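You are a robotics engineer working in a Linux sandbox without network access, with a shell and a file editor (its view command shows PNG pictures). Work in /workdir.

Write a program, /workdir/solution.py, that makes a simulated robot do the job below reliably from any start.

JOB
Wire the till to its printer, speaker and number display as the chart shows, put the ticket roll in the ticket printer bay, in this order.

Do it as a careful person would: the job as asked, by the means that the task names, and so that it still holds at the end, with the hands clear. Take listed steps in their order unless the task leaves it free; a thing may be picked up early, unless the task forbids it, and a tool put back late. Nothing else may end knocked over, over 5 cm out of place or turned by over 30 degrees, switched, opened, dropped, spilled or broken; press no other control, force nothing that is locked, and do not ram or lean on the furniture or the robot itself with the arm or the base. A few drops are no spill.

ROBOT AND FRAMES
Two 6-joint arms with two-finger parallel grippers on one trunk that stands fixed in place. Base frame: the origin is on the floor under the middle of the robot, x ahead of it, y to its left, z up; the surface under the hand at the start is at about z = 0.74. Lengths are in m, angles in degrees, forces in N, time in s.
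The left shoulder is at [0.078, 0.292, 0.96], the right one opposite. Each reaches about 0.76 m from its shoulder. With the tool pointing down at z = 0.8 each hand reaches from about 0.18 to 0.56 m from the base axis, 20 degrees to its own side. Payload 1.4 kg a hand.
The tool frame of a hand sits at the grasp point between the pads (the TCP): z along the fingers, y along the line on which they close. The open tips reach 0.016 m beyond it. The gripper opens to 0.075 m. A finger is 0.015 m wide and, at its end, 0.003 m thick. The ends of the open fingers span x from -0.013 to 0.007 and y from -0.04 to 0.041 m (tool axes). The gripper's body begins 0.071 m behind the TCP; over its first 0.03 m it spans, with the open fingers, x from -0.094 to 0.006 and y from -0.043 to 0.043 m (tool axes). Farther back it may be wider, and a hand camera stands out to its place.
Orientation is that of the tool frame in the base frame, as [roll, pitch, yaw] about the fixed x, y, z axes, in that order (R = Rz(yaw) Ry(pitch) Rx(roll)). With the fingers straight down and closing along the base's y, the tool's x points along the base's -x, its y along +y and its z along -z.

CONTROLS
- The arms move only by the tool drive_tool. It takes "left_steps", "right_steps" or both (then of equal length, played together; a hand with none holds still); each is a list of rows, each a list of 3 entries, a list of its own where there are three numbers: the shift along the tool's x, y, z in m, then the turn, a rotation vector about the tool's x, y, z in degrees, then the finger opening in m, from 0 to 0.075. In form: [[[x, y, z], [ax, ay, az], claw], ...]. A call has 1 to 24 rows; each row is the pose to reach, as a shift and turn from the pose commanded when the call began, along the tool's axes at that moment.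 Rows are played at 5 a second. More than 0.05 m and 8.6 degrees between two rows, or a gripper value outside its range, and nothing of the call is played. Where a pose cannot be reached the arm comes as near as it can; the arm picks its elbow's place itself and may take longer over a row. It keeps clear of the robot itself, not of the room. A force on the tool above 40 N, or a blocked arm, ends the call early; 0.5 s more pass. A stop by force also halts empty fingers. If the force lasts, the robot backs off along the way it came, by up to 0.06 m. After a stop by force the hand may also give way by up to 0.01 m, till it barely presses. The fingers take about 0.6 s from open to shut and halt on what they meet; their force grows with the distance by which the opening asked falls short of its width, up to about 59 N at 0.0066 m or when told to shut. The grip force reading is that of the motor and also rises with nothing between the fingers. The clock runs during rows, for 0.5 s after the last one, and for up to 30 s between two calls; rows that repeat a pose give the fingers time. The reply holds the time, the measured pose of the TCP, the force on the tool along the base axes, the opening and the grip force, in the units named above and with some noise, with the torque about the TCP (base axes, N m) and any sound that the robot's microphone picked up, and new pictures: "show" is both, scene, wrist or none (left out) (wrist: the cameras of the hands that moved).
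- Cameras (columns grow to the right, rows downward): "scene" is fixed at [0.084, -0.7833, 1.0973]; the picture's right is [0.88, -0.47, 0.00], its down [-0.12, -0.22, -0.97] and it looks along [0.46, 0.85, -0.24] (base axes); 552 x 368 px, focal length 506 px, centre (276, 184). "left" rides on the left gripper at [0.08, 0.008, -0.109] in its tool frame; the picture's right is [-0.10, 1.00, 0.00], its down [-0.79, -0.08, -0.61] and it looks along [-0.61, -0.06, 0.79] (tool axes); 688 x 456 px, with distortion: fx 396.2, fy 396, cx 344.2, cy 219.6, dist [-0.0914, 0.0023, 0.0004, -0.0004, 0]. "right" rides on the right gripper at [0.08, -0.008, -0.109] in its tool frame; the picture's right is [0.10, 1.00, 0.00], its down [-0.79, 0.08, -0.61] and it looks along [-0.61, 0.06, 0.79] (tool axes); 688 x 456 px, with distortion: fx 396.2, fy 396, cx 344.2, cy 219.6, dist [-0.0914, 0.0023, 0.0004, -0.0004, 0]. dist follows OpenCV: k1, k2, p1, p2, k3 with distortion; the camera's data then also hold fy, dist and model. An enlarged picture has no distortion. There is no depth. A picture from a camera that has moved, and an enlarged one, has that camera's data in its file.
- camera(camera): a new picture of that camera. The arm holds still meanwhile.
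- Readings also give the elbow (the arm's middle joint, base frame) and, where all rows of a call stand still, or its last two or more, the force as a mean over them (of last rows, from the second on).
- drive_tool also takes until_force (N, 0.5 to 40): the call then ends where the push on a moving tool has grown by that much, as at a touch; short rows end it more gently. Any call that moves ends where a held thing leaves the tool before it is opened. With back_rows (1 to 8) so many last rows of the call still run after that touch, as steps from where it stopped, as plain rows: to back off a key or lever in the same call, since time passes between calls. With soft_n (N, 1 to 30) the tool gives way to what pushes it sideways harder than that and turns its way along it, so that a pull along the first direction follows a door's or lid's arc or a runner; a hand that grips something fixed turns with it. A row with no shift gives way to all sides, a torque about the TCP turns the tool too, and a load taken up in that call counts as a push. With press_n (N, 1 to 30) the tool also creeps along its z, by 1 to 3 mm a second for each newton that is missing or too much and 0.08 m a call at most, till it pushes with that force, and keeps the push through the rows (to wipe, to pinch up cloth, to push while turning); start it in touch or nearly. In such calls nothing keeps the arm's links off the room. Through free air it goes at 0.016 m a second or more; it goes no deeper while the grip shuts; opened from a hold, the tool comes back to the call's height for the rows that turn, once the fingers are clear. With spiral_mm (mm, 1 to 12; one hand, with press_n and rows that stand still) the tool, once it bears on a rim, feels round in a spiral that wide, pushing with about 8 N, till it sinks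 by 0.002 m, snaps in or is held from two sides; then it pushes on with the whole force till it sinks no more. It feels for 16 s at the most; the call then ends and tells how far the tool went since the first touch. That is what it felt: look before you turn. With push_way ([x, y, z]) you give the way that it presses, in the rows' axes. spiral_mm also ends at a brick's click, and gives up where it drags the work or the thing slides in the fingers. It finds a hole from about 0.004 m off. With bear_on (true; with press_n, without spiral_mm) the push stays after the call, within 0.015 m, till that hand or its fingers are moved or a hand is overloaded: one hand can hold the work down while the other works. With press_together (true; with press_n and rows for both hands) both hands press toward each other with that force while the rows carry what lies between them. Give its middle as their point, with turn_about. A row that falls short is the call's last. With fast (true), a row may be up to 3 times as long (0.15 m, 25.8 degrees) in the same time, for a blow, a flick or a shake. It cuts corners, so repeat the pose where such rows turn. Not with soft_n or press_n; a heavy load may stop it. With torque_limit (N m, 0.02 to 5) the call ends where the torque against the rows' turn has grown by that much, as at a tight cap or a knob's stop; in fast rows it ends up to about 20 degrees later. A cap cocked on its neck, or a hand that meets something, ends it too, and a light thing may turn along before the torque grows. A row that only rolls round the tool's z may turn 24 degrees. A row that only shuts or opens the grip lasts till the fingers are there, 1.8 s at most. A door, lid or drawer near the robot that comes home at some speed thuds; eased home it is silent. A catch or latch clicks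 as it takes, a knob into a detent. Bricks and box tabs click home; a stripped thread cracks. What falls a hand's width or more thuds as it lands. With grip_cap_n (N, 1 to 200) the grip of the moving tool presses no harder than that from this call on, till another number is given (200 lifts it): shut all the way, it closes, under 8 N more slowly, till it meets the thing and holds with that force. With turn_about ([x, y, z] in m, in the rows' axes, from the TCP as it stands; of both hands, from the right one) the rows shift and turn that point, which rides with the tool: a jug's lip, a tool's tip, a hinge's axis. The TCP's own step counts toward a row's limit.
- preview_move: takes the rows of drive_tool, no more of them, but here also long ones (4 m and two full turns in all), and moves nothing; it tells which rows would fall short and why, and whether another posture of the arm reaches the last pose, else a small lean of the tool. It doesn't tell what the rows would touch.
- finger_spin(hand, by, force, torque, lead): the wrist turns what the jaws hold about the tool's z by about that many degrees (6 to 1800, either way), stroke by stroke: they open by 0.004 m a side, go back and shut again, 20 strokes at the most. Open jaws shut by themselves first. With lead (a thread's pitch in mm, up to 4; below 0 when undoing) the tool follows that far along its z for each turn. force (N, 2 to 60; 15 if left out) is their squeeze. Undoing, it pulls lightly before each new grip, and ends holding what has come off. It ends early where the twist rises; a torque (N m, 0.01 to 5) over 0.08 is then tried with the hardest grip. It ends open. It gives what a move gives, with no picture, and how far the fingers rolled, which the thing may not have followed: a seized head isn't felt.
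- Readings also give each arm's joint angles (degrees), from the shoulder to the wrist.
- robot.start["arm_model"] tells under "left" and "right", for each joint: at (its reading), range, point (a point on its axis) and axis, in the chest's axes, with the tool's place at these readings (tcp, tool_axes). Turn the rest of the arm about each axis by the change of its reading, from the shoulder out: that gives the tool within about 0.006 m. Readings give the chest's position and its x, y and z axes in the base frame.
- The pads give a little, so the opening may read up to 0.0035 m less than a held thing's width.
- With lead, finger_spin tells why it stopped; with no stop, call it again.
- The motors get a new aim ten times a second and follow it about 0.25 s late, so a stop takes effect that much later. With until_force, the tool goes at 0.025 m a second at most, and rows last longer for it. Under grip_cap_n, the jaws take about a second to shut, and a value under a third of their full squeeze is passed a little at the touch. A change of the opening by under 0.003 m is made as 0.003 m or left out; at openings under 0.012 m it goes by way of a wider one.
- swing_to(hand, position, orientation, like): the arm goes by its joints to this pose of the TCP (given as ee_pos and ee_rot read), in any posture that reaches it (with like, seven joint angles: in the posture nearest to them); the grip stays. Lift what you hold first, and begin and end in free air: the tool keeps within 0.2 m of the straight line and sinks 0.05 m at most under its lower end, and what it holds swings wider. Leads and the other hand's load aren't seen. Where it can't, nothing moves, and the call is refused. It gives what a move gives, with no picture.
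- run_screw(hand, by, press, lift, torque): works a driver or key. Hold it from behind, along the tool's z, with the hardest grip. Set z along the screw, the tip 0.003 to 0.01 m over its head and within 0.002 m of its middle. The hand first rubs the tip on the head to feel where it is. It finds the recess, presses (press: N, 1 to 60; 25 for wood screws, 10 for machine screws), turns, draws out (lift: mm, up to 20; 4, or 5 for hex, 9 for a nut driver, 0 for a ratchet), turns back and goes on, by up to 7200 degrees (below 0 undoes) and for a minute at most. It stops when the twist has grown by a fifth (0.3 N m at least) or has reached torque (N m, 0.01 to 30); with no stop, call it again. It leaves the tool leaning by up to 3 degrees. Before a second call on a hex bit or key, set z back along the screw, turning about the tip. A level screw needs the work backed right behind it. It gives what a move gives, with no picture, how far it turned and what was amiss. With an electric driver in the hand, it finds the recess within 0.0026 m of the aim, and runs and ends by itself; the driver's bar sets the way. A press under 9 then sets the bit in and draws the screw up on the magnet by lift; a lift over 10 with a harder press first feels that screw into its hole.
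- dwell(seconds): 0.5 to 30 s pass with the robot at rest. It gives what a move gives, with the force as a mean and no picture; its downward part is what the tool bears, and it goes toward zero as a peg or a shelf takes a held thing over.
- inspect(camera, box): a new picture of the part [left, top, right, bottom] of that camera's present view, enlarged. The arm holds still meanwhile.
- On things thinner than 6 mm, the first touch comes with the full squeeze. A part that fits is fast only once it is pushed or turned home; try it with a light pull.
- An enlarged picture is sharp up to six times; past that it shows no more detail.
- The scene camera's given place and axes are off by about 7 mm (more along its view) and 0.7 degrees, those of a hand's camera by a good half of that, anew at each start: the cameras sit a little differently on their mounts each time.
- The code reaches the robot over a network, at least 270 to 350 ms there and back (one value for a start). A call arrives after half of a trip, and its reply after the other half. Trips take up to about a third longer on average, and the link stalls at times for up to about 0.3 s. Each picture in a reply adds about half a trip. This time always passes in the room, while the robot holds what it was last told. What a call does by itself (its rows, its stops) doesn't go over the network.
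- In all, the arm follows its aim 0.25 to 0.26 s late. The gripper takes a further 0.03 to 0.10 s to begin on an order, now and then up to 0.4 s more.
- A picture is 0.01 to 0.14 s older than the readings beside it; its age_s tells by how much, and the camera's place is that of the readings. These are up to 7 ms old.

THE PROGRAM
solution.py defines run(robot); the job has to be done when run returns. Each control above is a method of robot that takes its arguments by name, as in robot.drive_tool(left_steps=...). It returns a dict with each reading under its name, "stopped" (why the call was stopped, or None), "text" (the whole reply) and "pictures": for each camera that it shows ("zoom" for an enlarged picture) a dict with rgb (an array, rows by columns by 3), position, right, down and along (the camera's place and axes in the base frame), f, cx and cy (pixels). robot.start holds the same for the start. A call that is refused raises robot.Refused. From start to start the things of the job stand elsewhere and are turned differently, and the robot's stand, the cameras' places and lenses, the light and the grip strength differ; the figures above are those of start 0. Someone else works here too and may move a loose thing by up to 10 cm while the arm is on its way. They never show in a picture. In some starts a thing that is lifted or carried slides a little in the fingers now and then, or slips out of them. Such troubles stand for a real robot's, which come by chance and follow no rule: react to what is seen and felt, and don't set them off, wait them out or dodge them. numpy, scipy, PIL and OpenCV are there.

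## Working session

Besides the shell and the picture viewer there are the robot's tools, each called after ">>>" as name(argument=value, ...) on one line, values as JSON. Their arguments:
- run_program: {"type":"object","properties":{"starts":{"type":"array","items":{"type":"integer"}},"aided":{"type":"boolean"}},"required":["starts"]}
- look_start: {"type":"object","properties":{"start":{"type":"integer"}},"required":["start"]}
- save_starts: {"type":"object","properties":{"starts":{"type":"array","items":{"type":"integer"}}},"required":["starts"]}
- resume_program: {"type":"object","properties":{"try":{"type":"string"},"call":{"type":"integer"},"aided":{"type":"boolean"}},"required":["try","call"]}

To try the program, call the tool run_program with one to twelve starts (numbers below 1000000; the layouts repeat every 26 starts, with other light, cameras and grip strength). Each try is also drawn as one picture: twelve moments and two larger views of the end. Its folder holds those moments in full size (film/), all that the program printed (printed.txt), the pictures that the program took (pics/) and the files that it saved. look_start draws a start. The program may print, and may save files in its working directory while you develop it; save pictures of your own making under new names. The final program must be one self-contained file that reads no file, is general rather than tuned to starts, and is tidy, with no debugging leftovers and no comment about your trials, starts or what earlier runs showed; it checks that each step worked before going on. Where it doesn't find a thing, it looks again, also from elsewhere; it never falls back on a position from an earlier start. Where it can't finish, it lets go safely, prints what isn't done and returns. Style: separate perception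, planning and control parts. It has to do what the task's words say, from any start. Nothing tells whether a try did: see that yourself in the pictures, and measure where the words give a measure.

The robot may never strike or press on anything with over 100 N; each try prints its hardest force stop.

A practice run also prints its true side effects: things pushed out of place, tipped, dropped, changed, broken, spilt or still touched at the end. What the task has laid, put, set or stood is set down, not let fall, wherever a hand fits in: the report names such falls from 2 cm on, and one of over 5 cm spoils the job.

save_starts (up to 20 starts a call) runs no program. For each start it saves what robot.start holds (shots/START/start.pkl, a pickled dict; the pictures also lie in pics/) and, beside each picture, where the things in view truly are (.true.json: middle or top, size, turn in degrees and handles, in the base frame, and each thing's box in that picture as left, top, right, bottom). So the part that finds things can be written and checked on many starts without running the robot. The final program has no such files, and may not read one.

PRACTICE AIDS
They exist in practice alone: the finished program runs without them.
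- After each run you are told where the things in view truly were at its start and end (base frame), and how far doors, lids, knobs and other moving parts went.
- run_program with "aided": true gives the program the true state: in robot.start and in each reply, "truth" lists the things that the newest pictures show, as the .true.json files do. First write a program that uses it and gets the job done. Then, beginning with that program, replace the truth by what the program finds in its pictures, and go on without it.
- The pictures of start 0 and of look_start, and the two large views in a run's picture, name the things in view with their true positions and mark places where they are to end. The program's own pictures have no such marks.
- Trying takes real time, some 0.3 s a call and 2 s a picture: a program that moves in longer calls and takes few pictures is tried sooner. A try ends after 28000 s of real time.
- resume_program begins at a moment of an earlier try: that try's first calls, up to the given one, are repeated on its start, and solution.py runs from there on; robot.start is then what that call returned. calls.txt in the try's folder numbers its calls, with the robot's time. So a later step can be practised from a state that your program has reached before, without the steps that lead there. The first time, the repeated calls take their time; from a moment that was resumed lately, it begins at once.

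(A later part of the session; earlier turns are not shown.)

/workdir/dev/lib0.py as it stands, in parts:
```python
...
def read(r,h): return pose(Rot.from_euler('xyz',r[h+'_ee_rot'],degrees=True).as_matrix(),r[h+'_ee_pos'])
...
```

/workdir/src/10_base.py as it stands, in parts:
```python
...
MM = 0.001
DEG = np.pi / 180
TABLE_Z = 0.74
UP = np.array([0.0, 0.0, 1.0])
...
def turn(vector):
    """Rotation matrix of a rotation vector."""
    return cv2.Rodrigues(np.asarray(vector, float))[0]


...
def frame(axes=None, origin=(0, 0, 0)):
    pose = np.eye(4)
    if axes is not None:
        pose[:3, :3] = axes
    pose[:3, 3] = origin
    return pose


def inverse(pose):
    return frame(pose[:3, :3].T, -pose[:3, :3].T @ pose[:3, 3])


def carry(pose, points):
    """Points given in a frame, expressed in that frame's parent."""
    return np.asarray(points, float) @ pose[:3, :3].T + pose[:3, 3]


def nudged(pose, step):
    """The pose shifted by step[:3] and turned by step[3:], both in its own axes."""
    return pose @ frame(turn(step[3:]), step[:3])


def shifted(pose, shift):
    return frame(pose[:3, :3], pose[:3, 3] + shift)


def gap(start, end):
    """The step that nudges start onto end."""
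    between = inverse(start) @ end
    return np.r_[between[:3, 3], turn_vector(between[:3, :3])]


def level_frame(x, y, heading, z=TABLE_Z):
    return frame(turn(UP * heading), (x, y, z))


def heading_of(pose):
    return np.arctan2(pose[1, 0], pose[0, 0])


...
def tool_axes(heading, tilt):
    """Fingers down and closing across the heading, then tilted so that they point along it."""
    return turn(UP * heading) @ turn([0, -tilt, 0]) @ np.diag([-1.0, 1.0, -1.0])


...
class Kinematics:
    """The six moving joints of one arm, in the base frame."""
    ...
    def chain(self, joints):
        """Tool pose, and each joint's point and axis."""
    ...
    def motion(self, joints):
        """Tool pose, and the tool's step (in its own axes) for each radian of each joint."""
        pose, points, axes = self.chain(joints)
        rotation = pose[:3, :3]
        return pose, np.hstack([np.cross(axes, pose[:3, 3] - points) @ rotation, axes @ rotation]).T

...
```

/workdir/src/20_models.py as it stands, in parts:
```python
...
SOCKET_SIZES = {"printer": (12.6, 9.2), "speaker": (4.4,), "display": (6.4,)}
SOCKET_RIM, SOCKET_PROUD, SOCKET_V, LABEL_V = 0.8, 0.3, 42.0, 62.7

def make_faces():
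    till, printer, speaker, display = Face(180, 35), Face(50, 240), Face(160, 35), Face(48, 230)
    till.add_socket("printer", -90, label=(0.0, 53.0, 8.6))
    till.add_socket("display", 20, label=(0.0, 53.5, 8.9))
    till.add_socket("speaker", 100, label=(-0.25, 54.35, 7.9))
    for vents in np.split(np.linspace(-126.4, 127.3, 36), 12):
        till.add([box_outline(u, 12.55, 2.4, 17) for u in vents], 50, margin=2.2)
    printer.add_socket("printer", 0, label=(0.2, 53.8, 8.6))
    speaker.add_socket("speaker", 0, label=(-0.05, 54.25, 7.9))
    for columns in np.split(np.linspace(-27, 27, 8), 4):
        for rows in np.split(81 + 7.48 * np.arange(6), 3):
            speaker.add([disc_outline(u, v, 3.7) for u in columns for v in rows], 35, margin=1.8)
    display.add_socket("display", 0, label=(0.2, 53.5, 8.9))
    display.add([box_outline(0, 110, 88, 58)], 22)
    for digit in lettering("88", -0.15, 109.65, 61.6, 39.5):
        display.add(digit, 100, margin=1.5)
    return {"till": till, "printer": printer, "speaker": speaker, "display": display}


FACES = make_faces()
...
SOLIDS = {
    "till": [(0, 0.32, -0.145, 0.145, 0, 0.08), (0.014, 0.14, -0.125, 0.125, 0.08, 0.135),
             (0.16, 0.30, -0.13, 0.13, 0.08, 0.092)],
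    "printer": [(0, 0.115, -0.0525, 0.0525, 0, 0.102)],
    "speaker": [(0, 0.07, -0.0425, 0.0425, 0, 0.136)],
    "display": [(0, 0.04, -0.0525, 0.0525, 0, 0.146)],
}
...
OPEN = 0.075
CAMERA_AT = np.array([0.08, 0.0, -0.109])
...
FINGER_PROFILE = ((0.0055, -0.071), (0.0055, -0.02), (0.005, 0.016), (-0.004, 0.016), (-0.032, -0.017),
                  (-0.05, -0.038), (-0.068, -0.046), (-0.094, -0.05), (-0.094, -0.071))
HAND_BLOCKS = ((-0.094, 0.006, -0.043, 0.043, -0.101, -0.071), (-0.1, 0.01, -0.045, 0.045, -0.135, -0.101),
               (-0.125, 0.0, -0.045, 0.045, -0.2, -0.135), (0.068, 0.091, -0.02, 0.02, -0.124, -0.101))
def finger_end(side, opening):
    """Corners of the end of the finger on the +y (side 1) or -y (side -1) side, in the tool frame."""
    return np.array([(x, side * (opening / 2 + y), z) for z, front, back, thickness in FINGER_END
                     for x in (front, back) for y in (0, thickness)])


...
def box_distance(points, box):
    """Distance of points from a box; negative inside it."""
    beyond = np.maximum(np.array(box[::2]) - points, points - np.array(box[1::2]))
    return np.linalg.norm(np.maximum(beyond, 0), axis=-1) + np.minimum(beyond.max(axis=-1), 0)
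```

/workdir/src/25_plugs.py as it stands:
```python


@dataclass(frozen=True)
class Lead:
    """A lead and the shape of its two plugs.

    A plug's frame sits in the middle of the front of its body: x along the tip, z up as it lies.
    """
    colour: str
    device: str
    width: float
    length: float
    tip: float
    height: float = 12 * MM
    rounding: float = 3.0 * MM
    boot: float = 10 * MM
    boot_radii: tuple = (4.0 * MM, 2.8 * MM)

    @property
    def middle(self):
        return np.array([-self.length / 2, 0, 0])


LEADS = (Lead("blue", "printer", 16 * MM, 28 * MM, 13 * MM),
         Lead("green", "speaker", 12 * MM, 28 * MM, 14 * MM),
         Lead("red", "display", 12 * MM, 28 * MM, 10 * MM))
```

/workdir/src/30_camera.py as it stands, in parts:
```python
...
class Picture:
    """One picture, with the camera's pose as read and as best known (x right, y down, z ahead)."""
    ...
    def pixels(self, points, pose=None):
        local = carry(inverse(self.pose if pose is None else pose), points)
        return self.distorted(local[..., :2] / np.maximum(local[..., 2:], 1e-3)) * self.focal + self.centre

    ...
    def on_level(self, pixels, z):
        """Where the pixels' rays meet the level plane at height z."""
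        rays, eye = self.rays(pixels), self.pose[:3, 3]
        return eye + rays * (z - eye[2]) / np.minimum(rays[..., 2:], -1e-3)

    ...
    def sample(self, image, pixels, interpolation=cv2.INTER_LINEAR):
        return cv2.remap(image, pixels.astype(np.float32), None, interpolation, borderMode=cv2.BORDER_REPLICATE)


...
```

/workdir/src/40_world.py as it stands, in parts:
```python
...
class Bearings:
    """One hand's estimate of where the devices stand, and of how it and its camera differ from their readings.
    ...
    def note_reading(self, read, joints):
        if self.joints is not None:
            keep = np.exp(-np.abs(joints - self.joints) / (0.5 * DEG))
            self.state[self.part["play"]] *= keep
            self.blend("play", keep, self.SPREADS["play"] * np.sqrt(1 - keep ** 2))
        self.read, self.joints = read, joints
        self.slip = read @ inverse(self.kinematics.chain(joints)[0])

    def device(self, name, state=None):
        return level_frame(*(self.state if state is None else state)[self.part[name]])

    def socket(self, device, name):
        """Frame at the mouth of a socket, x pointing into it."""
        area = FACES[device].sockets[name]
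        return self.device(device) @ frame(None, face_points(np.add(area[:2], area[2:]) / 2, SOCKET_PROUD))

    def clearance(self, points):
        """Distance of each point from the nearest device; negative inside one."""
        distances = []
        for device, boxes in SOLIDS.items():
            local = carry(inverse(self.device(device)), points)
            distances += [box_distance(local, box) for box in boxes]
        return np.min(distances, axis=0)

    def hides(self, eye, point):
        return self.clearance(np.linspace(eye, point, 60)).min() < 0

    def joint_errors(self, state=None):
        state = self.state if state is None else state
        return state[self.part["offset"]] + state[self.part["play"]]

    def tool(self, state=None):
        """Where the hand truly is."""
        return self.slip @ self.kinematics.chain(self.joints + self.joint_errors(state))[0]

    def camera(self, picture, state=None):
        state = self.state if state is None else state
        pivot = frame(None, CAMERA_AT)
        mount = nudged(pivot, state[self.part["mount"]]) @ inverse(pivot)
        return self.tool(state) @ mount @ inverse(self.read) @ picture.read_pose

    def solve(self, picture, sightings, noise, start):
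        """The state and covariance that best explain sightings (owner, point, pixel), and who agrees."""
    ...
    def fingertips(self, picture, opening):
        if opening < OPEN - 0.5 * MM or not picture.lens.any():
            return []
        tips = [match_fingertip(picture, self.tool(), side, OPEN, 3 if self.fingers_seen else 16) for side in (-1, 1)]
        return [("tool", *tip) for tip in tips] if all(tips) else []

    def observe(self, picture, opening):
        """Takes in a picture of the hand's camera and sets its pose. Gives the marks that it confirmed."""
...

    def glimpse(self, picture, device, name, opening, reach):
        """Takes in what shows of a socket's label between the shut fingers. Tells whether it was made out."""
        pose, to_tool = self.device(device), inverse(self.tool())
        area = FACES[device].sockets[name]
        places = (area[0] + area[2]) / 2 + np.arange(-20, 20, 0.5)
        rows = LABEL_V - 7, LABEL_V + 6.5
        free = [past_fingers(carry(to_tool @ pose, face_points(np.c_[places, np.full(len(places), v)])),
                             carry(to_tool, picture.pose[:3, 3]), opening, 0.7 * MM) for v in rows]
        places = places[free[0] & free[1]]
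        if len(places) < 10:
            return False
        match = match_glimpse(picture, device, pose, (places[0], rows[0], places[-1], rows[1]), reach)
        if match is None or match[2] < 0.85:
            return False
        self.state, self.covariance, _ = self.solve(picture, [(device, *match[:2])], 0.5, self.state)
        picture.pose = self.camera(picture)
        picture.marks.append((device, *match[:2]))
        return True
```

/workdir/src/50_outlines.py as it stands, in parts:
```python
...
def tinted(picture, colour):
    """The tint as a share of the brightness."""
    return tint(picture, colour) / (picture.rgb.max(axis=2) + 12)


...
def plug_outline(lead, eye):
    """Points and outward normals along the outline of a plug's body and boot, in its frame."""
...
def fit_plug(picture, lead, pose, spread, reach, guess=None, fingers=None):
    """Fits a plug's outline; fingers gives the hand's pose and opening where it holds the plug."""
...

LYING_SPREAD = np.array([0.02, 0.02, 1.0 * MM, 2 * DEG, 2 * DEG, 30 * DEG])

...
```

```bash
cd /workdir; cat runs/011_start0/printed.txt | cut -c1-230 | head -45
```

```text
lift 0.04 [471.4  301.62 743.52] 0.95 err [ 0.07  0.65  1.19  0.76  0.57 -0.5 ] 8
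lift 0.014 [472.34 301.86 743.29] 0.99 err [ 0.56 -0.5  -2.04  0.43  0.58  0.13] 14
lift 0.0 [473.08 301.73 742.95] 0.94 err [-0.36 -0.3   0.98 -0.46  0.2   0.42] 6
lift 0.0 [472.85 301.68 743.02] 0.94 err [-1.01 -0.17  0.16 -0.25  0.1   0.26] 13
closed tip [-45.19  -9.93 -39.23  -0.45   0.42 -11.24] inhand [ 0.41 -0.02 -0.16 -0.29  0.34  0.19] 0.89 True False 11 0
so tip [-19.02   0.85  -9.84   0.3   -0.73  -0.4 ] inhand [ 1.33 -0.03 -0.41  0.25 -0.42 -0.14] 0.96 True True 1 5
so tip [ -8.28  -0.55 -10.81   0.15   0.21  -0.08] inhand [ 0.72 -0.06 -0.3   0.22 -0.06 -0.1 ] 0.96 True True 1 4
so tip [ -2.99  -0.44 -10.55   0.04  -0.01   0.  ] inhand [ 1.28  0.18 -0.05  0.12 -0.2   0.04] 0.94 True True 1 4
 F 0 tip [  0.34   0.05 -10.21   0.04  -0.12   0.11] f [-2.59  0.19  0.74] m [-0.01 -0.02  0.  ] lag [ 0.11 -0.03  0.03] tau [-0.1  -0.8  -0.44] 
 F 3 tip [ 2.24 -0.52 -8.88  0.04 -0.64  0.11] f [-2.18  0.04  1.35] m [-0.04  0.09  0.  ] lag [ 0.   -0.31 -2.44] tau [ 0.11 -0.57 -0.38] 
 F 6 tip [ 3.4  -0.58 -7.93  0.11 -0.74 -0.03] f [-5.76 -0.07 -2.12] m [-0.02 -0.02  0.02] lag [-0.11 -0.33 -5.58] tau [-1.83 -2.89 -1.46] 
   seen tip [ 1.26 -0.2  -9.33  0.08 -0.46  0.03] inhand [ 0.92  0.24  0.13  0.09 -0.34  0.05] 0.94 True True 1 1
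      play [-0.04  0.08  0.05  0.29  0.01 -0.  ]
 F 9 tip [ 4.09  0.26 -7.15 -0.06 -1.04 -0.05] f [-10.41  -0.52   0.83] m [ 0.07 -0.05  0.1 ] lag [-0.16 -0.69 -8.25] tau [-1.32 -3.84 -2.04] 
 F 12 tip [ 5.08 -0.81 -6.91 -0.12 -0.94 -0.01] f [-16.78  -0.2    1.76] m [-0.02  0.   -0.03] lag [ -0.39  -0.55 -11.63] tau [-2.03 -6.13 -3.31] 
   seen tip [ 2.77 -0.19 -9.52 -0.12 -0.48  0.18] inhand [ 1.07 -0.02 -0.23  0.1  -0.23  0.13] 0.96 True True 1 1
      play [-0.08  0.16  0.09  0.23  0.03 -0.  ]
 F 12 tip [ 5.09 -0.81 -6.92 -0.12 -0.94 -0.01] f [-15.14   0.07   1.65] m [-0.02 -0.04 -0.04] lag [ -0.39  -0.55 -11.63] tau [-1.76 -5.47 -2.94] 
   seen tip [ 2.45 -0.22 -9.55 -0.2  -0.36  0.09] inhand [ 0.97 -0.03 -0.23  0.02 -0.26  0.04] 0.96 True True 1 1
      play [-0.08  0.14  0.08  0.31  0.03 -0.  ]
 F 6 tip [ 3.13 -1.55 -8.12  0.11 -0.75 -0.02] f [-7.22  0.28  1.1 ] m [-0.04  0.03 -0.05] lag [-0.09 -0.43 -5.48] tau [-0.77 -2.58 -1.42] 
   seen tip [ 1.97 -0.34 -9.58  0.09 -0.64  0.02] inhand [ 1.32  0.13 -0.23  0.06 -0.4  -0.07] 0.91 True True 1 1
      play [-0.13  0.08  0.04  0.18  0.04 -0.  ]
 F 0 tip [ -0.79  -1.32 -11.81   0.05  -0.05  -0.09] f [-1.4   0.45  0.32] m [ 0.01  0.01 -0.02] lag [-0.01 -0.3   0.36] tau [-0.11 -0.47 -0.27] 
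after tip [ -1.6   -0.44 -11.73   0.12   0.09   0.09] inhand [ 0.5   0.05 -0.08  0.13 -0.07  0.14] 0.96 True True 1 4
so tip [-7.95 -0.69 -1.77  0.16 -0.03  0.04] inhand [ 1.03  0.09 -0.34  0.16 -0.31  0.09] 0.94 True True 1 3
so tip [-1.8  -0.55  1.45  0.24 -0.54 -0.  ] inhand [ 1.26  0.1  -0.3   0.24 -0.53  0.11] 0.94 True True 1 3
so tip [-2.5  -0.26 -0.15 -0.05  0.13  0.06] inhand [ 1.17  0.05 -0.41  0.01 -0.33  0.18] 0.96 True True 3 3
 F 0 tip [ 0.5   0.5  -0.73 -0.05  0.25  0.16] f [-3.33 -0.02  0.9 ] m [ 0.04 -0.01  0.03] lag [-0.09  0.15 -0.29] tau [-0.14 -1.03 -0.59] 
 F 3 tip [ 3.84 -0.37  1.28 -0.07 -0.65 -0.02] f [-0.51  0.15 -2.36] m [-0.03  0.29 -0.03] lag [-0.22 -0.19 -2.31] tau [-1.36 -1.2  -0.69] 
touch tip [2.52 0.55 0.15 0.14 0.17 0.03] inhand [ 0.73  0.01 -0.45  0.18  0.4   0.15] 0.96 True True 1 3
 F 4 tip [ 3.87 -0.05  0.26  0.04 -0.19  0.08] f [-4.04  0.44 -1.59] m [ 0.    0.06 -0.01] lag [-0.21 -0.31 -3.82] tau [-1.36 -2.11 -1.1 ] 
   seen tip [ 3.59  0.3  -0.15 -0.02  0.06  0.12] inhand [ 0.82  0.01 -0.23  0.11  0.5   0.11] 0.96 True True 1 1
      play [-0.06  0.03  0.02  0.1   0.03 -0.  ]
 F 6 tip [ 7.95 -0.09  1.21  0.04 -0.45 -0.02] f [-4.84 -0.02 -1.75] m [ 0.    0.3  -0.02] lag [-0.27 -0.45 -5.61] tau [-1.8  -2.71 -1.53] 
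   seen tip [ 6.89  0.13 -0.18  0.12 -0.06  0.05] inhand [ 0.94 -0.37 -0.24  0.25  0.48  0.13] 0.98 True True 1 1
      play [-0.06  0.11  0.05  0.14  0.03 -0.  ]
 F 9 tip [10.9   0.32  1.84 -0.05 -0.48 -0.08] f [-9.2  -0.46 -1.85] m [ 0.05  0.09 -0.02] lag [-0.25 -0.67 -8.7 ] tau [-2.31 -4.22 -2.25] 
   seen tip [10.08 -0.06 -0.42 -0.02  0.01 -0.17] inhand [ 1.52  0.1  -0.45  0.24  0.5   0.1 ] 0.93 True True 1 1
      play [ 0.04  0.18  0.07  0.15 -0.01  0.  ]
 F 12 tip [13.35 -0.86  2.28 -0.13 -0.19 -0.04] f [-14.06   0.48   0.76] m [-0.05  0.15  0.02] lag [ -0.25  -0.69 -12.29] tau [-2.01 -5.35 -3.02] 
   seen tip [10.93  0.07 -0.45  0.15  0.78  0.07] inhand [ 0.57  0.02 -0.51  0.45  0.84  0.14] 0.93 True True 1 1
      play [-0.1   0.16  0.08  0.28  0.03 -0.  ]
 F 15 tip [18.34 -1.14  3.55 -0.06 -1.19 -0.07] f [-12.89   0.25  -2.92] m [-0.01  0.26 -0.02] lag [ -0.58  -1.   -13.99] tau [-3.52 -6.11 -3.32] ['heard: snap']
   seen tip [16.1  -0.   -0.47  0.14 -0.11 -0.03] inhand [ 0.96  0.04 -0.56  0.36  0.87  0.05] 0.91 True True 1 1
```

```bash
cd /workdir
python - <<'E'
p='/workdir/src/20_models.py'
s=open(p).read()
s=s.replace("0.3, 42.0, 62.7","0.3, 45.0, 65.7").replace("12.55, 2.4","15.55, 2.4").replace("81 + 7.48","84 + 7.48").replace("0, 110, 88","0, 113, 88").replace("109.65","112.65")
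s=s.replace("0.145, 0, 0.08)","0.145, 0, 0.083)").replace("0.125, 0.08, 0.135)","0.125, 0.083, 0.137)").replace("0.13, 0.08, 0.092)","0.13, 0.083, 0.095)").replace("0, 0.102)","0, 0.105)").replace("0, 0.136)","0, 0.139)").replace("0, 0.146)","0, 0.149)")
open(p,'w').write(s)

p='/workdir/src/25_plugs.py'
s=open(p).read()
s=s.replace('''        return np.array([-self.length / 2, 0, 0])
''','''        return np.array([-self.length / 2, 0, 0])

    @property
    def point(self):
        return np.array([self.tip, 0, 0])

    @property
    def box(self):
        return -self.length - self.boot, self.tip, -self.width / 2, self.width / 2, -self.height / 2, self.height / 2
''')
s+='''

@dataclass(frozen=True)
class Port:
    """The socket of a device that a lead goes into."""
    device: str
    lead: Lead

    def __str__(self):
        return f"the {self.lead.colour} lead into the {self.device}"
'''
open(p,'w').write(s)

p='/workdir/src/40_world.py'
s=open(p).read()
s=s.replace('''    def socket(self, device, name):
        """Frame at the mouth of a socket, x pointing into it."""
        area = FACES[device].sockets[name]
        return self.device(device) @''','''    def socket(self, port):
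        """Frame at the mouth of a socket, x pointing into it."""
        area = FACES[port.device].sockets[port.lead.device]
        return self.device(port.device) @''')
s=s.replace("def glimpse(self, picture, device, name, opening, reach):","def glimpse(self, picture, port, opening, reach):")
s=s.replace('''        pose, to_tool = self.device(device), inverse(self.tool())
        area = FACES[device].sockets[name]
''','''        device, pose, to_tool = port.device, self.device(port.device), inverse(self.tool())
        area = FACES[device].sockets[port.lead.device]
''')
open(p,'w').write(s)

p='/workdir/src/50_outlines.py'
s=open(p).read()
i=s.index('LYING_SPREAD')
s=s[:i]+'''LYING_SPREAD = np.array([0.02, 0.02, 1.5 * MM, 2 * DEG, 2 * DEG, 30 * DEG])
NEAR_SPREAD = np.array([8 * MM, 8 * MM, 4 * MM, 2 * DEG, 2 * DEG, 8 * DEG])
HELD_SPREAD = np.array([4 * MM, 2 * MM, 3 * MM, 1.5 * DEG, 6 * DEG, 1.5 * DEG])


def levelled(pose):
    return level_frame(*pose[:2, 3], heading_of(pose), pose[2, 3])


def lying_plugs(picture, lead, bearings):
    """The poses of the lead's plugs that lie on the table."""
    level, eye = TABLE_Z + lead.height / 2, picture.pose[:3, 3]
    mask = cv2.GaussianBlur(tinted(picture, lead.colour), (0, 0), 0.8) > 0.2
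    mask = cv2.morphologyEx(mask.astype(np.uint8), cv2.MORPH_CLOSE, np.ones((3, 3), np.uint8))
    inside = cv2.distanceTransform(mask, cv2.DIST_L2, 5)
    rows, columns = np.nonzero(inside > 2)
    depth = (picture.on_level(np.c_[columns, rows], level) - eye) @ picture.pose[:3, 2]
    thick = np.zeros(mask.shape, bool)
    thick[rows, columns] = (inside[rows, columns] * depth / picture.focal[0] > 4.6 * MM) & (depth < 0.7)
    labels, count = ndimage.label(thick)
    soft = cv2.GaussianBlur(mask.astype(np.float32), (0, 0), 1.0)
    neck = np.outer(np.linspace(0.2, 1.2, 6) * -lead.boot - lead.length, (1, 0, 0))
    plugs = []
    for row, column in ndimage.center_of_mass(thick, labels, np.arange(1, count + 1)):
        middle = picture.on_level((column, row), level)
        if bearings.hides(eye, middle):
            continue
        poses = [level_frame(*middle[:2], heading, level) @ frame(None, -lead.middle)
                 for heading in np.arange(0, 360, 12) * DEG]
        scores = []
        for pose in poses:
            points, normals = plug_outline(lead, carry(inverse(pose), eye))
            bands = points + normals * np.array([-1.5 * MM, 1.5 * MM])[:, None, None]
            scores.append(np.subtract(*picture.sample(soft, picture.pixels(carry(pose, bands))).mean(axis=1)))
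        peaks = [i for i in np.argsort(scores)[::-1] if scores[i] >= max(0.25, *np.roll(scores, 1 - i)[:3])]
        fits = [fit_plug(picture, lead, poses[i], LYING_SPREAD, 4 * MM) for i in peaks[:3]]
        fits = [(share, pose) for pose, share in fits if share > 0.65 and abs(pose[2, 3] - level - 2 * MM) < 9 * MM
                and picture.sample(soft, picture.pixels(carry(pose, neck[None]))).mean() > 0.6]
        if fits:
            plugs.append(levelled(max(fits, key=lambda fit: fit[0])[1]))
    return plugs


def held_plug(picture, lead, tool, held, opening):
    """The pose of a plug in the fingers, in the tool frame, sought round the last known one; or None."""
    def fit(step, reach):
        return fit_plug(picture, lead, tool @ held, HELD_SPREAD, reach, nudged(tool @ held, step), (tool, opening))

    pose, share = fit(np.zeros(6), 2.5 * MM)
    if share < 0.8:
        slips = itertools.product((-5 * MM, 0, 5 * MM), (-3 * MM, 0, 3 * MM), (-12 * DEG, 0, 12 * DEG))
        pose, share = max((fit((x, 0, z, 0, pitch, 0), 2.5 * MM) for x, z, pitch in slips), key=lambda f: f[1])
    return inverse(tool) @ pose if share > 0.65 else None
'''
open(p,'w').write(s)
E
cat > src/70_planning.py <<'E'


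# ======================================================================================
# Planning
# ======================================================================================

@lru_cache(maxsize=None)
def hand_points(opening):
    """Points on the outside of the fingers, the gripper, the wrist and the camera, in the tool frame."""
    corners = np.array(FINGER_PROFILE)
    profile = np.vstack([np.linspace(a, b, 4, endpoint=False) for a, b in zip(corners, corners[1:])])
    thickness = np.interp(profile[:, 1], (-0.05, 0.016), (0.03, 0.003))
    fingers = [np.c_[profile[:, 0], side * (opening / 2 + outer * thickness), profile[:, 1]]
               for side in (-1, 1) for outer in (0, 1)]
    blocks = [np.array(list(itertools.product(*[np.linspace(*box[i:i + 2], 4) for i in (0, 2, 4)])))
              for box in HAND_BLOCKS]
    return np.vstack(fingers + blocks)


def plug_grip(tilt):
    """The hand in the frame of a plug that it holds by the back of the body, the fingertips low on its sides."""
    axes = tool_axes(0, tilt)
    tip = finger_end(1, 0)[:4] @ axes.T
    nose = np.interp(tilt, (0, 45 * DEG), (10 * MM, 14 * MM))
    return frame(axes, (-nose - tip[:, 0].max(), 0, -3.8 * MM - tip[:, 2].min()))


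def between(start, end, stride=0.04, swing=7.5 * DEG):
    """Poses in even steps from start (left out) to end."""
    step = gap(start, end)
    count = int(max(np.linalg.norm(step[:3]) / stride, np.linalg.norm(step[3:]) / swing)) + 1
    return [nudged(start, step * k / count) for k in range(1, count + 1)]


def through(start, corners, stride=0.04, swing=7.5 * DEG):
    return [pose for a, b in zip([start, *corners], corners) for pose in between(a, b, stride, swing)]


@dataclass
class Bench:
    """What both hands know of the things on the table: the filled ports and where the roll stands."""
    filled: set = field(default_factory=set)
    roll: np.ndarray = None


class Planner:
    """Judges poses and finds ways for one hand."""

    def __init__(self, bearings, bench):
        self.bearings, self.kinematics, self.bench = bearings, bearings.kinematics, bench

    def room(self, points):
        """Distance of the points from the devices and from the other things that stand about."""
        things = [(self.bearings.socket(port), port.lead.box) for port in self.bench.filled]
        if self.bench.roll is not None:
            things.append((self.bench.roll, ROLL_BOX))
        others = [box_distance(carry(inverse(pose), points), box).min() for pose, box in things]
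        return min([self.bearings.clearance(points).min(), *others])

    def hand_room(self, pose, opening):
        return self.room(carry(pose, hand_points(round(opening, 3))))

    def joints(self, pose, near=None):
        """The joint readings that bring the hand truly to the pose, or None."""
        errors = self.bearings.joint_errors()
        near = self.bearings.joints if near is None else near
        joints = self.kinematics.solve(inverse(self.bearings.slip) @ pose, near + errors)
        if joints is None or self.kinematics.room(joints - errors) < 0.5 * DEG:
            return None
        return joints - errors

    def azimuth(self, point):
        """The heading from the shoulder to a point."""
        return np.arctan2(*(point[:2] - self.kinematics.points[0, :2])[::-1])

    def reaches(self, pose):
        """Whether the arm gets to the pose with some room left in each joint."""
        seed = np.r_[self.azimuth(pose[:3, 3]) * self.kinematics.axes[0, 2], np.radians([30, 100, 20, 90, 0])]
        joints = self.joints(pose, seed)
        return joints is not None and self.kinematics.room(joints) > 3 * DEG and joints[2] > 25 * DEG

    def path(self, poses):
        """The joint readings as the arm goes through the poses, or None if it cannot."""
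        path = [self.bearings.joints]
        for pose in poses:
            path.append(self.joints(pose, path[-1]))
            if path[-1] is None or np.abs(path[-1] - path[-2]).max() > 40 * DEG:
                return None
        return path[1:]

    def routes(self, goal, outside):
        """Corner poses of free ways to the goal for a hand with these outside points, the shortest first."""
        start = self.bearings.tool()

        def margins(pose):
            points = carry(pose, outside)
            return np.array([self.room(points), points[:, 2].min() - TABLE_Z])

        needed = np.minimum(0.02, np.minimum(margins(start), margins(goal)) - 2 * MM)
        back, low = -self.bearings.device("till")[:3, 0], min(start[2, 3], goal[2, 3])
        detours = itertools.product((0.0, 0.03, 0.06, 0.1, 0.16, 0.22), (0.0, 0.03, 0.07, -0.05, -0.1))
        for lift, retreat in sorted(detours, key=np.linalg.norm):
            vias = [shifted(end, back * retreat + UP * max(low + lift - end[2, 3], 0)) for end in (start, goal)]
            corners = [via for via, end in zip(vias, (start, goal)) if not np.allclose(via, end)] + [goal]
            if all((margins(pose) > needed).all() for pose in through(start, corners, 0.015)) \
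                    and self.path(through(start, corners)):
                yield corners

    def views(self, target, distance, headings=()):
        """Poses that show a point in the part of the picture that the fingers leave free."""
        row = heading_of(self.bearings.device("till"))
        for tilt, heading in itertools.product((10, -8, 25, -22, 38), (*headings, row, self.azimuth(target))):
            axes = tool_axes(heading, tilt * DEG)
            pose = frame(axes, target - axes @ (CAMERA_AT + distance * FREE_SIGHT))
            if self.hand_room(pose, OPEN) > 0.02 and self.reaches(pose) \
                    and not self.bearings.hides(carry(pose, CAMERA_AT), target):
                yield pose

    def face_views(self, port, back, height, tilt):
        """Poses that show a socket's label between the open fingers."""
        foot = self.bearings.socket(port)
        foot[2, 3] = TABLE_Z
        for swing, nearer in itertools.product((0, 25, -25, 45, -45), (0, 0.03)):
            pose = foot @ frame(turn(UP * swing * DEG)) @ frame(tool_axes(0, tilt), (nearer - back, 0, height))
            if self.hand_room(pose, OPEN) > 0.012 and self.reaches(pose):
                yield pose

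    def plugging_tilts(self, port):
        """The tilts with which the hand can bring a plug right home in the port, the smallest first."""
        socket = self.bearings.socket(port)
        for tilt in np.arange(36, 53, 4) * DEG:
            home = socket @ plug_grip(tilt)
            if self.hand_room(home, port.lead.width) > 8 * MM and self.reaches(home) \
                    and self.reaches(shifted(home, -0.035 * socket[:3, 0])):
                yield tilt

    def can_grasp(self, pose):
        return (self.hand_room(pose, PLUG_OPENING) > 5 * MM and self.reaches(pose)
                and self.reaches(shifted(pose, HOVER * UP)))


PLUG_OPENING = 0.034
HOVER = 0.04
E
cat >> src/20_models.py <<'E'


# The direction, in the tool frame, in which the camera sees past the fingertips.
FREE_SIGHT = np.array([-np.sin(19 * DEG), 0.0, np.cos(19 * DEG)])
ROLL_RADIUS, ROLL_WIDTH = 0.029, 0.044
# The roll with its holder, in the roll's frame: y along its axis, z up.
ROLL_BOX = (-0.031, 0.031, -0.026, 0.026, -0.033, 0.03)
E
cat > src/80_control.py <<'E'


# ======================================================================================
# Control
# ======================================================================================

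class Trouble(Exception):
    """A step did not work."""


# N m for each radian by which a joint trails its command.
STIFFNESS = np.array([300.0, 300.0, 300.0, 13.0, 13.0, 13.0])


class Arm:
    """Moves one hand, in true poses, and looks through its camera."""

    def __init__(self, robot, hand, row, bench):
        self.robot, self.hand = robot, hand
        self.kinematics = Kinematics(robot.start, hand)
        self.bearings = Bearings(self.kinematics, row)
        self.planner = Planner(self.bearings, bench)
        self.opening, self.cargo, self.reply = OPEN, np.zeros((0, 3)), None
        self.note(robot.start)
        self.aim = self.bearings.read
        self.lens = self.take_in(robot.start["pictures"][hand])
        self.lens_on_tool = inverse(self.bearings.read) @ self.lens.read_pose

    def note(self, reply):
        self.reply = reply
        axes = Rotation.from_euler("xyz", self.reading("ee_rot"), degrees=True).as_matrix()
        joints = np.radians(self.reading("joint angles"))[self.kinematics.moving]
        self.bearings.note_reading(frame(axes, self.reading("ee_pos")), joints)

    def reading(self, name):
        return self.reply[f"{self.hand}_{name}"]

    @property
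    def pose(self):
        return self.bearings.tool()

    def rows(self, aims):
        steps = [gap(self.aim, aim) for aim in aims]
        return {f"{self.hand}_steps": [[s[:3].tolist(), np.degrees(s[3:]).tolist(), self.opening] for s in steps]}

    def aim_for(self, joints):
        return self.bearings.slip @ self.kinematics.chain(joints)[0]

    def lag(self):
        """How far each joint trails its command."""
        joints = self.kinematics.solve(inverse(self.bearings.slip) @ self.aim, self.bearings.joints)
        return np.zeros(6) if joints is None else joints - self.bearings.joints

    def play(self, aims, **options):
        """Commands these poses, as they would read, one a row."""
        aims = through(self.aim, aims, 0.048, 8.3 * DEG)
        for first in range(0, len(aims), 24):
            part = aims[first:first + 24]
            self.note(self.robot.drive_tool(**self.rows(part), **options))
            self.aim = part[-1]
            hitch = self.reply["stopped"] or ("out of reach" in self.reply["text"] and "it fell short")
            if hitch:
                self.aim = self.bearings.read
                raise Trouble(f"the {self.hand} arm did not get there: {hitch}")

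    def follow(self, corners, stride=0.04):
        """Goes through the poses in straight lines."""
        path = self.planner.path(through(self.pose, corners, stride))
        if path is None:
            raise Trouble(f"the {self.hand} arm cannot reach")
        lag = 0.7 * np.clip(self.lag(), -0.5 * DEG, 0.5 * DEG)
        self.play([self.aim_for(joints + lag) for joints in path + path[-1:]])

    def allows(self, corners):
        """Whether the robot would play the way through these poses in full."""
        path = self.planner.path(through(self.pose, corners))
        if path is None:
            return False
        picked = np.unique(np.linspace(0, len(path) - 1, 16).round().astype(int))
        return "fall short" not in self.robot.preview_move(**self.rows([self.aim_for(path[i]) for i in picked]))["text"]

    def way_to(self, goal, then=()):
        """Corner poses of a free way to the goal from which the arm can go on through further poses; or None."""
        width = self.reading("width")
        routes = self.planner.routes(goal, np.vstack([hand_points(round(width, 3)), self.cargo]))
        return next((corners for corners in itertools.islice(routes, 3) if self.allows([*corners, *then])), None)

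    def go(self, goal, stride=0.04):
        corners = self.way_to(goal)
        if corners is None:
            raise Trouble(f"no free way for the {self.hand} hand")
        self.follow(corners, stride)

    def go_to_any(self, goals):
        """Goes to the first of the poses that has a free way. Tells whether there was one."""
        corners = next(filter(None, map(self.way_to, itertools.islice(goals, 8))), None)
        if corners:
            self.follow(corners)
        return bool(corners)

    def press(self, pose, point, force, rows=5):
        """Goes to the pose and bears there with a force (base axes) at a point of the hand.

        The joints are springs, so each is commanded beyond its place by as much as its share of the
        force bends it. The hand then keeps its place and its tilt while it pushes.
        """
        joints = self.planner.joints(pose)
        if joints is None:
            raise Trouble(f"the {self.hand} arm cannot reach")
        force = force @ pose[:3, :3]
        torques = np.r_[force, np.cross(point, force)] @ self.kinematics.motion(joints)[1]
        first = self.bearings.joints + self.lag()
        aims = [self.aim_for(q) for q in np.linspace(first, joints + torques / STIFFNESS, rows + 1)[1:]]
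        self.play(aims + aims[-1:] * 2)

    def heard(self, sound):
        return any(line.startswith("heard") and sound in line for line in self.reply["text"].splitlines())

    def set_fingers(self, opening, **options):
        if opening != self.opening:
            self.opening = opening
            self.play([self.aim] * 3, **options)

    def look(self):
        self.play([self.aim], show="wrist")
        return self.take_in(self.reply["pictures"][self.hand])

    def look_closely(self, point, times=3.0):
        """An enlarged picture round a point."""
        half = self.lens.size / times / 2
        pixel = self.lens.pixels(point, self.bearings.mounted(self.lens_on_tool))
        middle = np.clip(pixel, half, self.lens.size - half)
        box = np.round(np.r_[middle - half, middle + half]).astype(int).tolist()
        return self.take_in(self.robot.inspect(camera=self.hand, box=box)["pictures"]["zoom"])

    def take_in(self, data):
        picture = Picture(data)
        picture.marks = self.bearings.observe(picture, self.reading("width"))
        return picture
E
python - <<'E'
p='/workdir/src/40_world.py'
s=open(p).read()
s=s.replace('''    def camera(self, picture, state=None):
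        state = self.state if state is None else state
        pivot = frame(None, CAMERA_AT)
        mount = nudged(pivot, state[self.part["mount"]]) @ inverse(pivot)
        return self.tool(state) @ mount @ inverse(self.read) @ picture.read_pose
''','''    def mounted(self, on_tool, state=None):
        """Where a camera truly is that is said to sit thus on the tool."""
        state = self.state if state is None else state
        pivot = frame(None, CAMERA_AT)
        return self.tool(state) @ nudged(pivot, state[self.part["mount"]]) @ inverse(pivot) @ on_tool

    def camera(self, picture, state=None):
        return self.mounted(inverse(self.read) @ picture.read_pose, state)
''')
open(p,'w').write(s)
E
```

```text
(no output)
```

```bash
cd /workdir; ls; wc -l src/*.py dev/*
```

```text
__pycache__
dev
pics
runs
shots
solution.py
src
start0
     140 src/10_base.py
     171 src/20_models.py
      44 src/25_plugs.py
     127 src/30_camera.py
     259 src/40_world.py
     182 src/50_outlines.py
     143 src/70_planning.py
     139 src/80_control.py
      17 dev/P.pkl
      48 dev/ba.py
      39 dev/ba2.py
       3 dev/build.sh
      17 dev/fing.py
      31 dev/glyph.py
      19 dev/kinfit.py
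      39 dev/lib0.py
      26 dev/logger.py
    9293 dev/m0.png
    6296 dev/m1.png
   10421 dev/m2.png
      17 dev/montage.py
    3354 dev/plugs.pkl
     261 dev/poses.pkl
      28 dev/replay.py
   16287 dev/sfm.pkl
     135 dev/sfm.py
      17 dev/src.py
      17 dev/steps.py
      30 dev/t_dims.py
      19 dev/t_hand.py
      15 dev/t_k.py
      20 dev/t_lay.py
      16 dev/t_plug.py
      18 dev/t_row.py
      14 dev/t_track.py
       8 dev/t_world.py
      24 dev/tri.py
       8 dev/v1.py
      18 dev/v2.py
       9 dev/v3.py
      29 dev/v4.py
      21 dev/wire.py
      14 dev/x0.pkl
      55 dev/x1.py
      85 dev/x2.py
   47973 total
```

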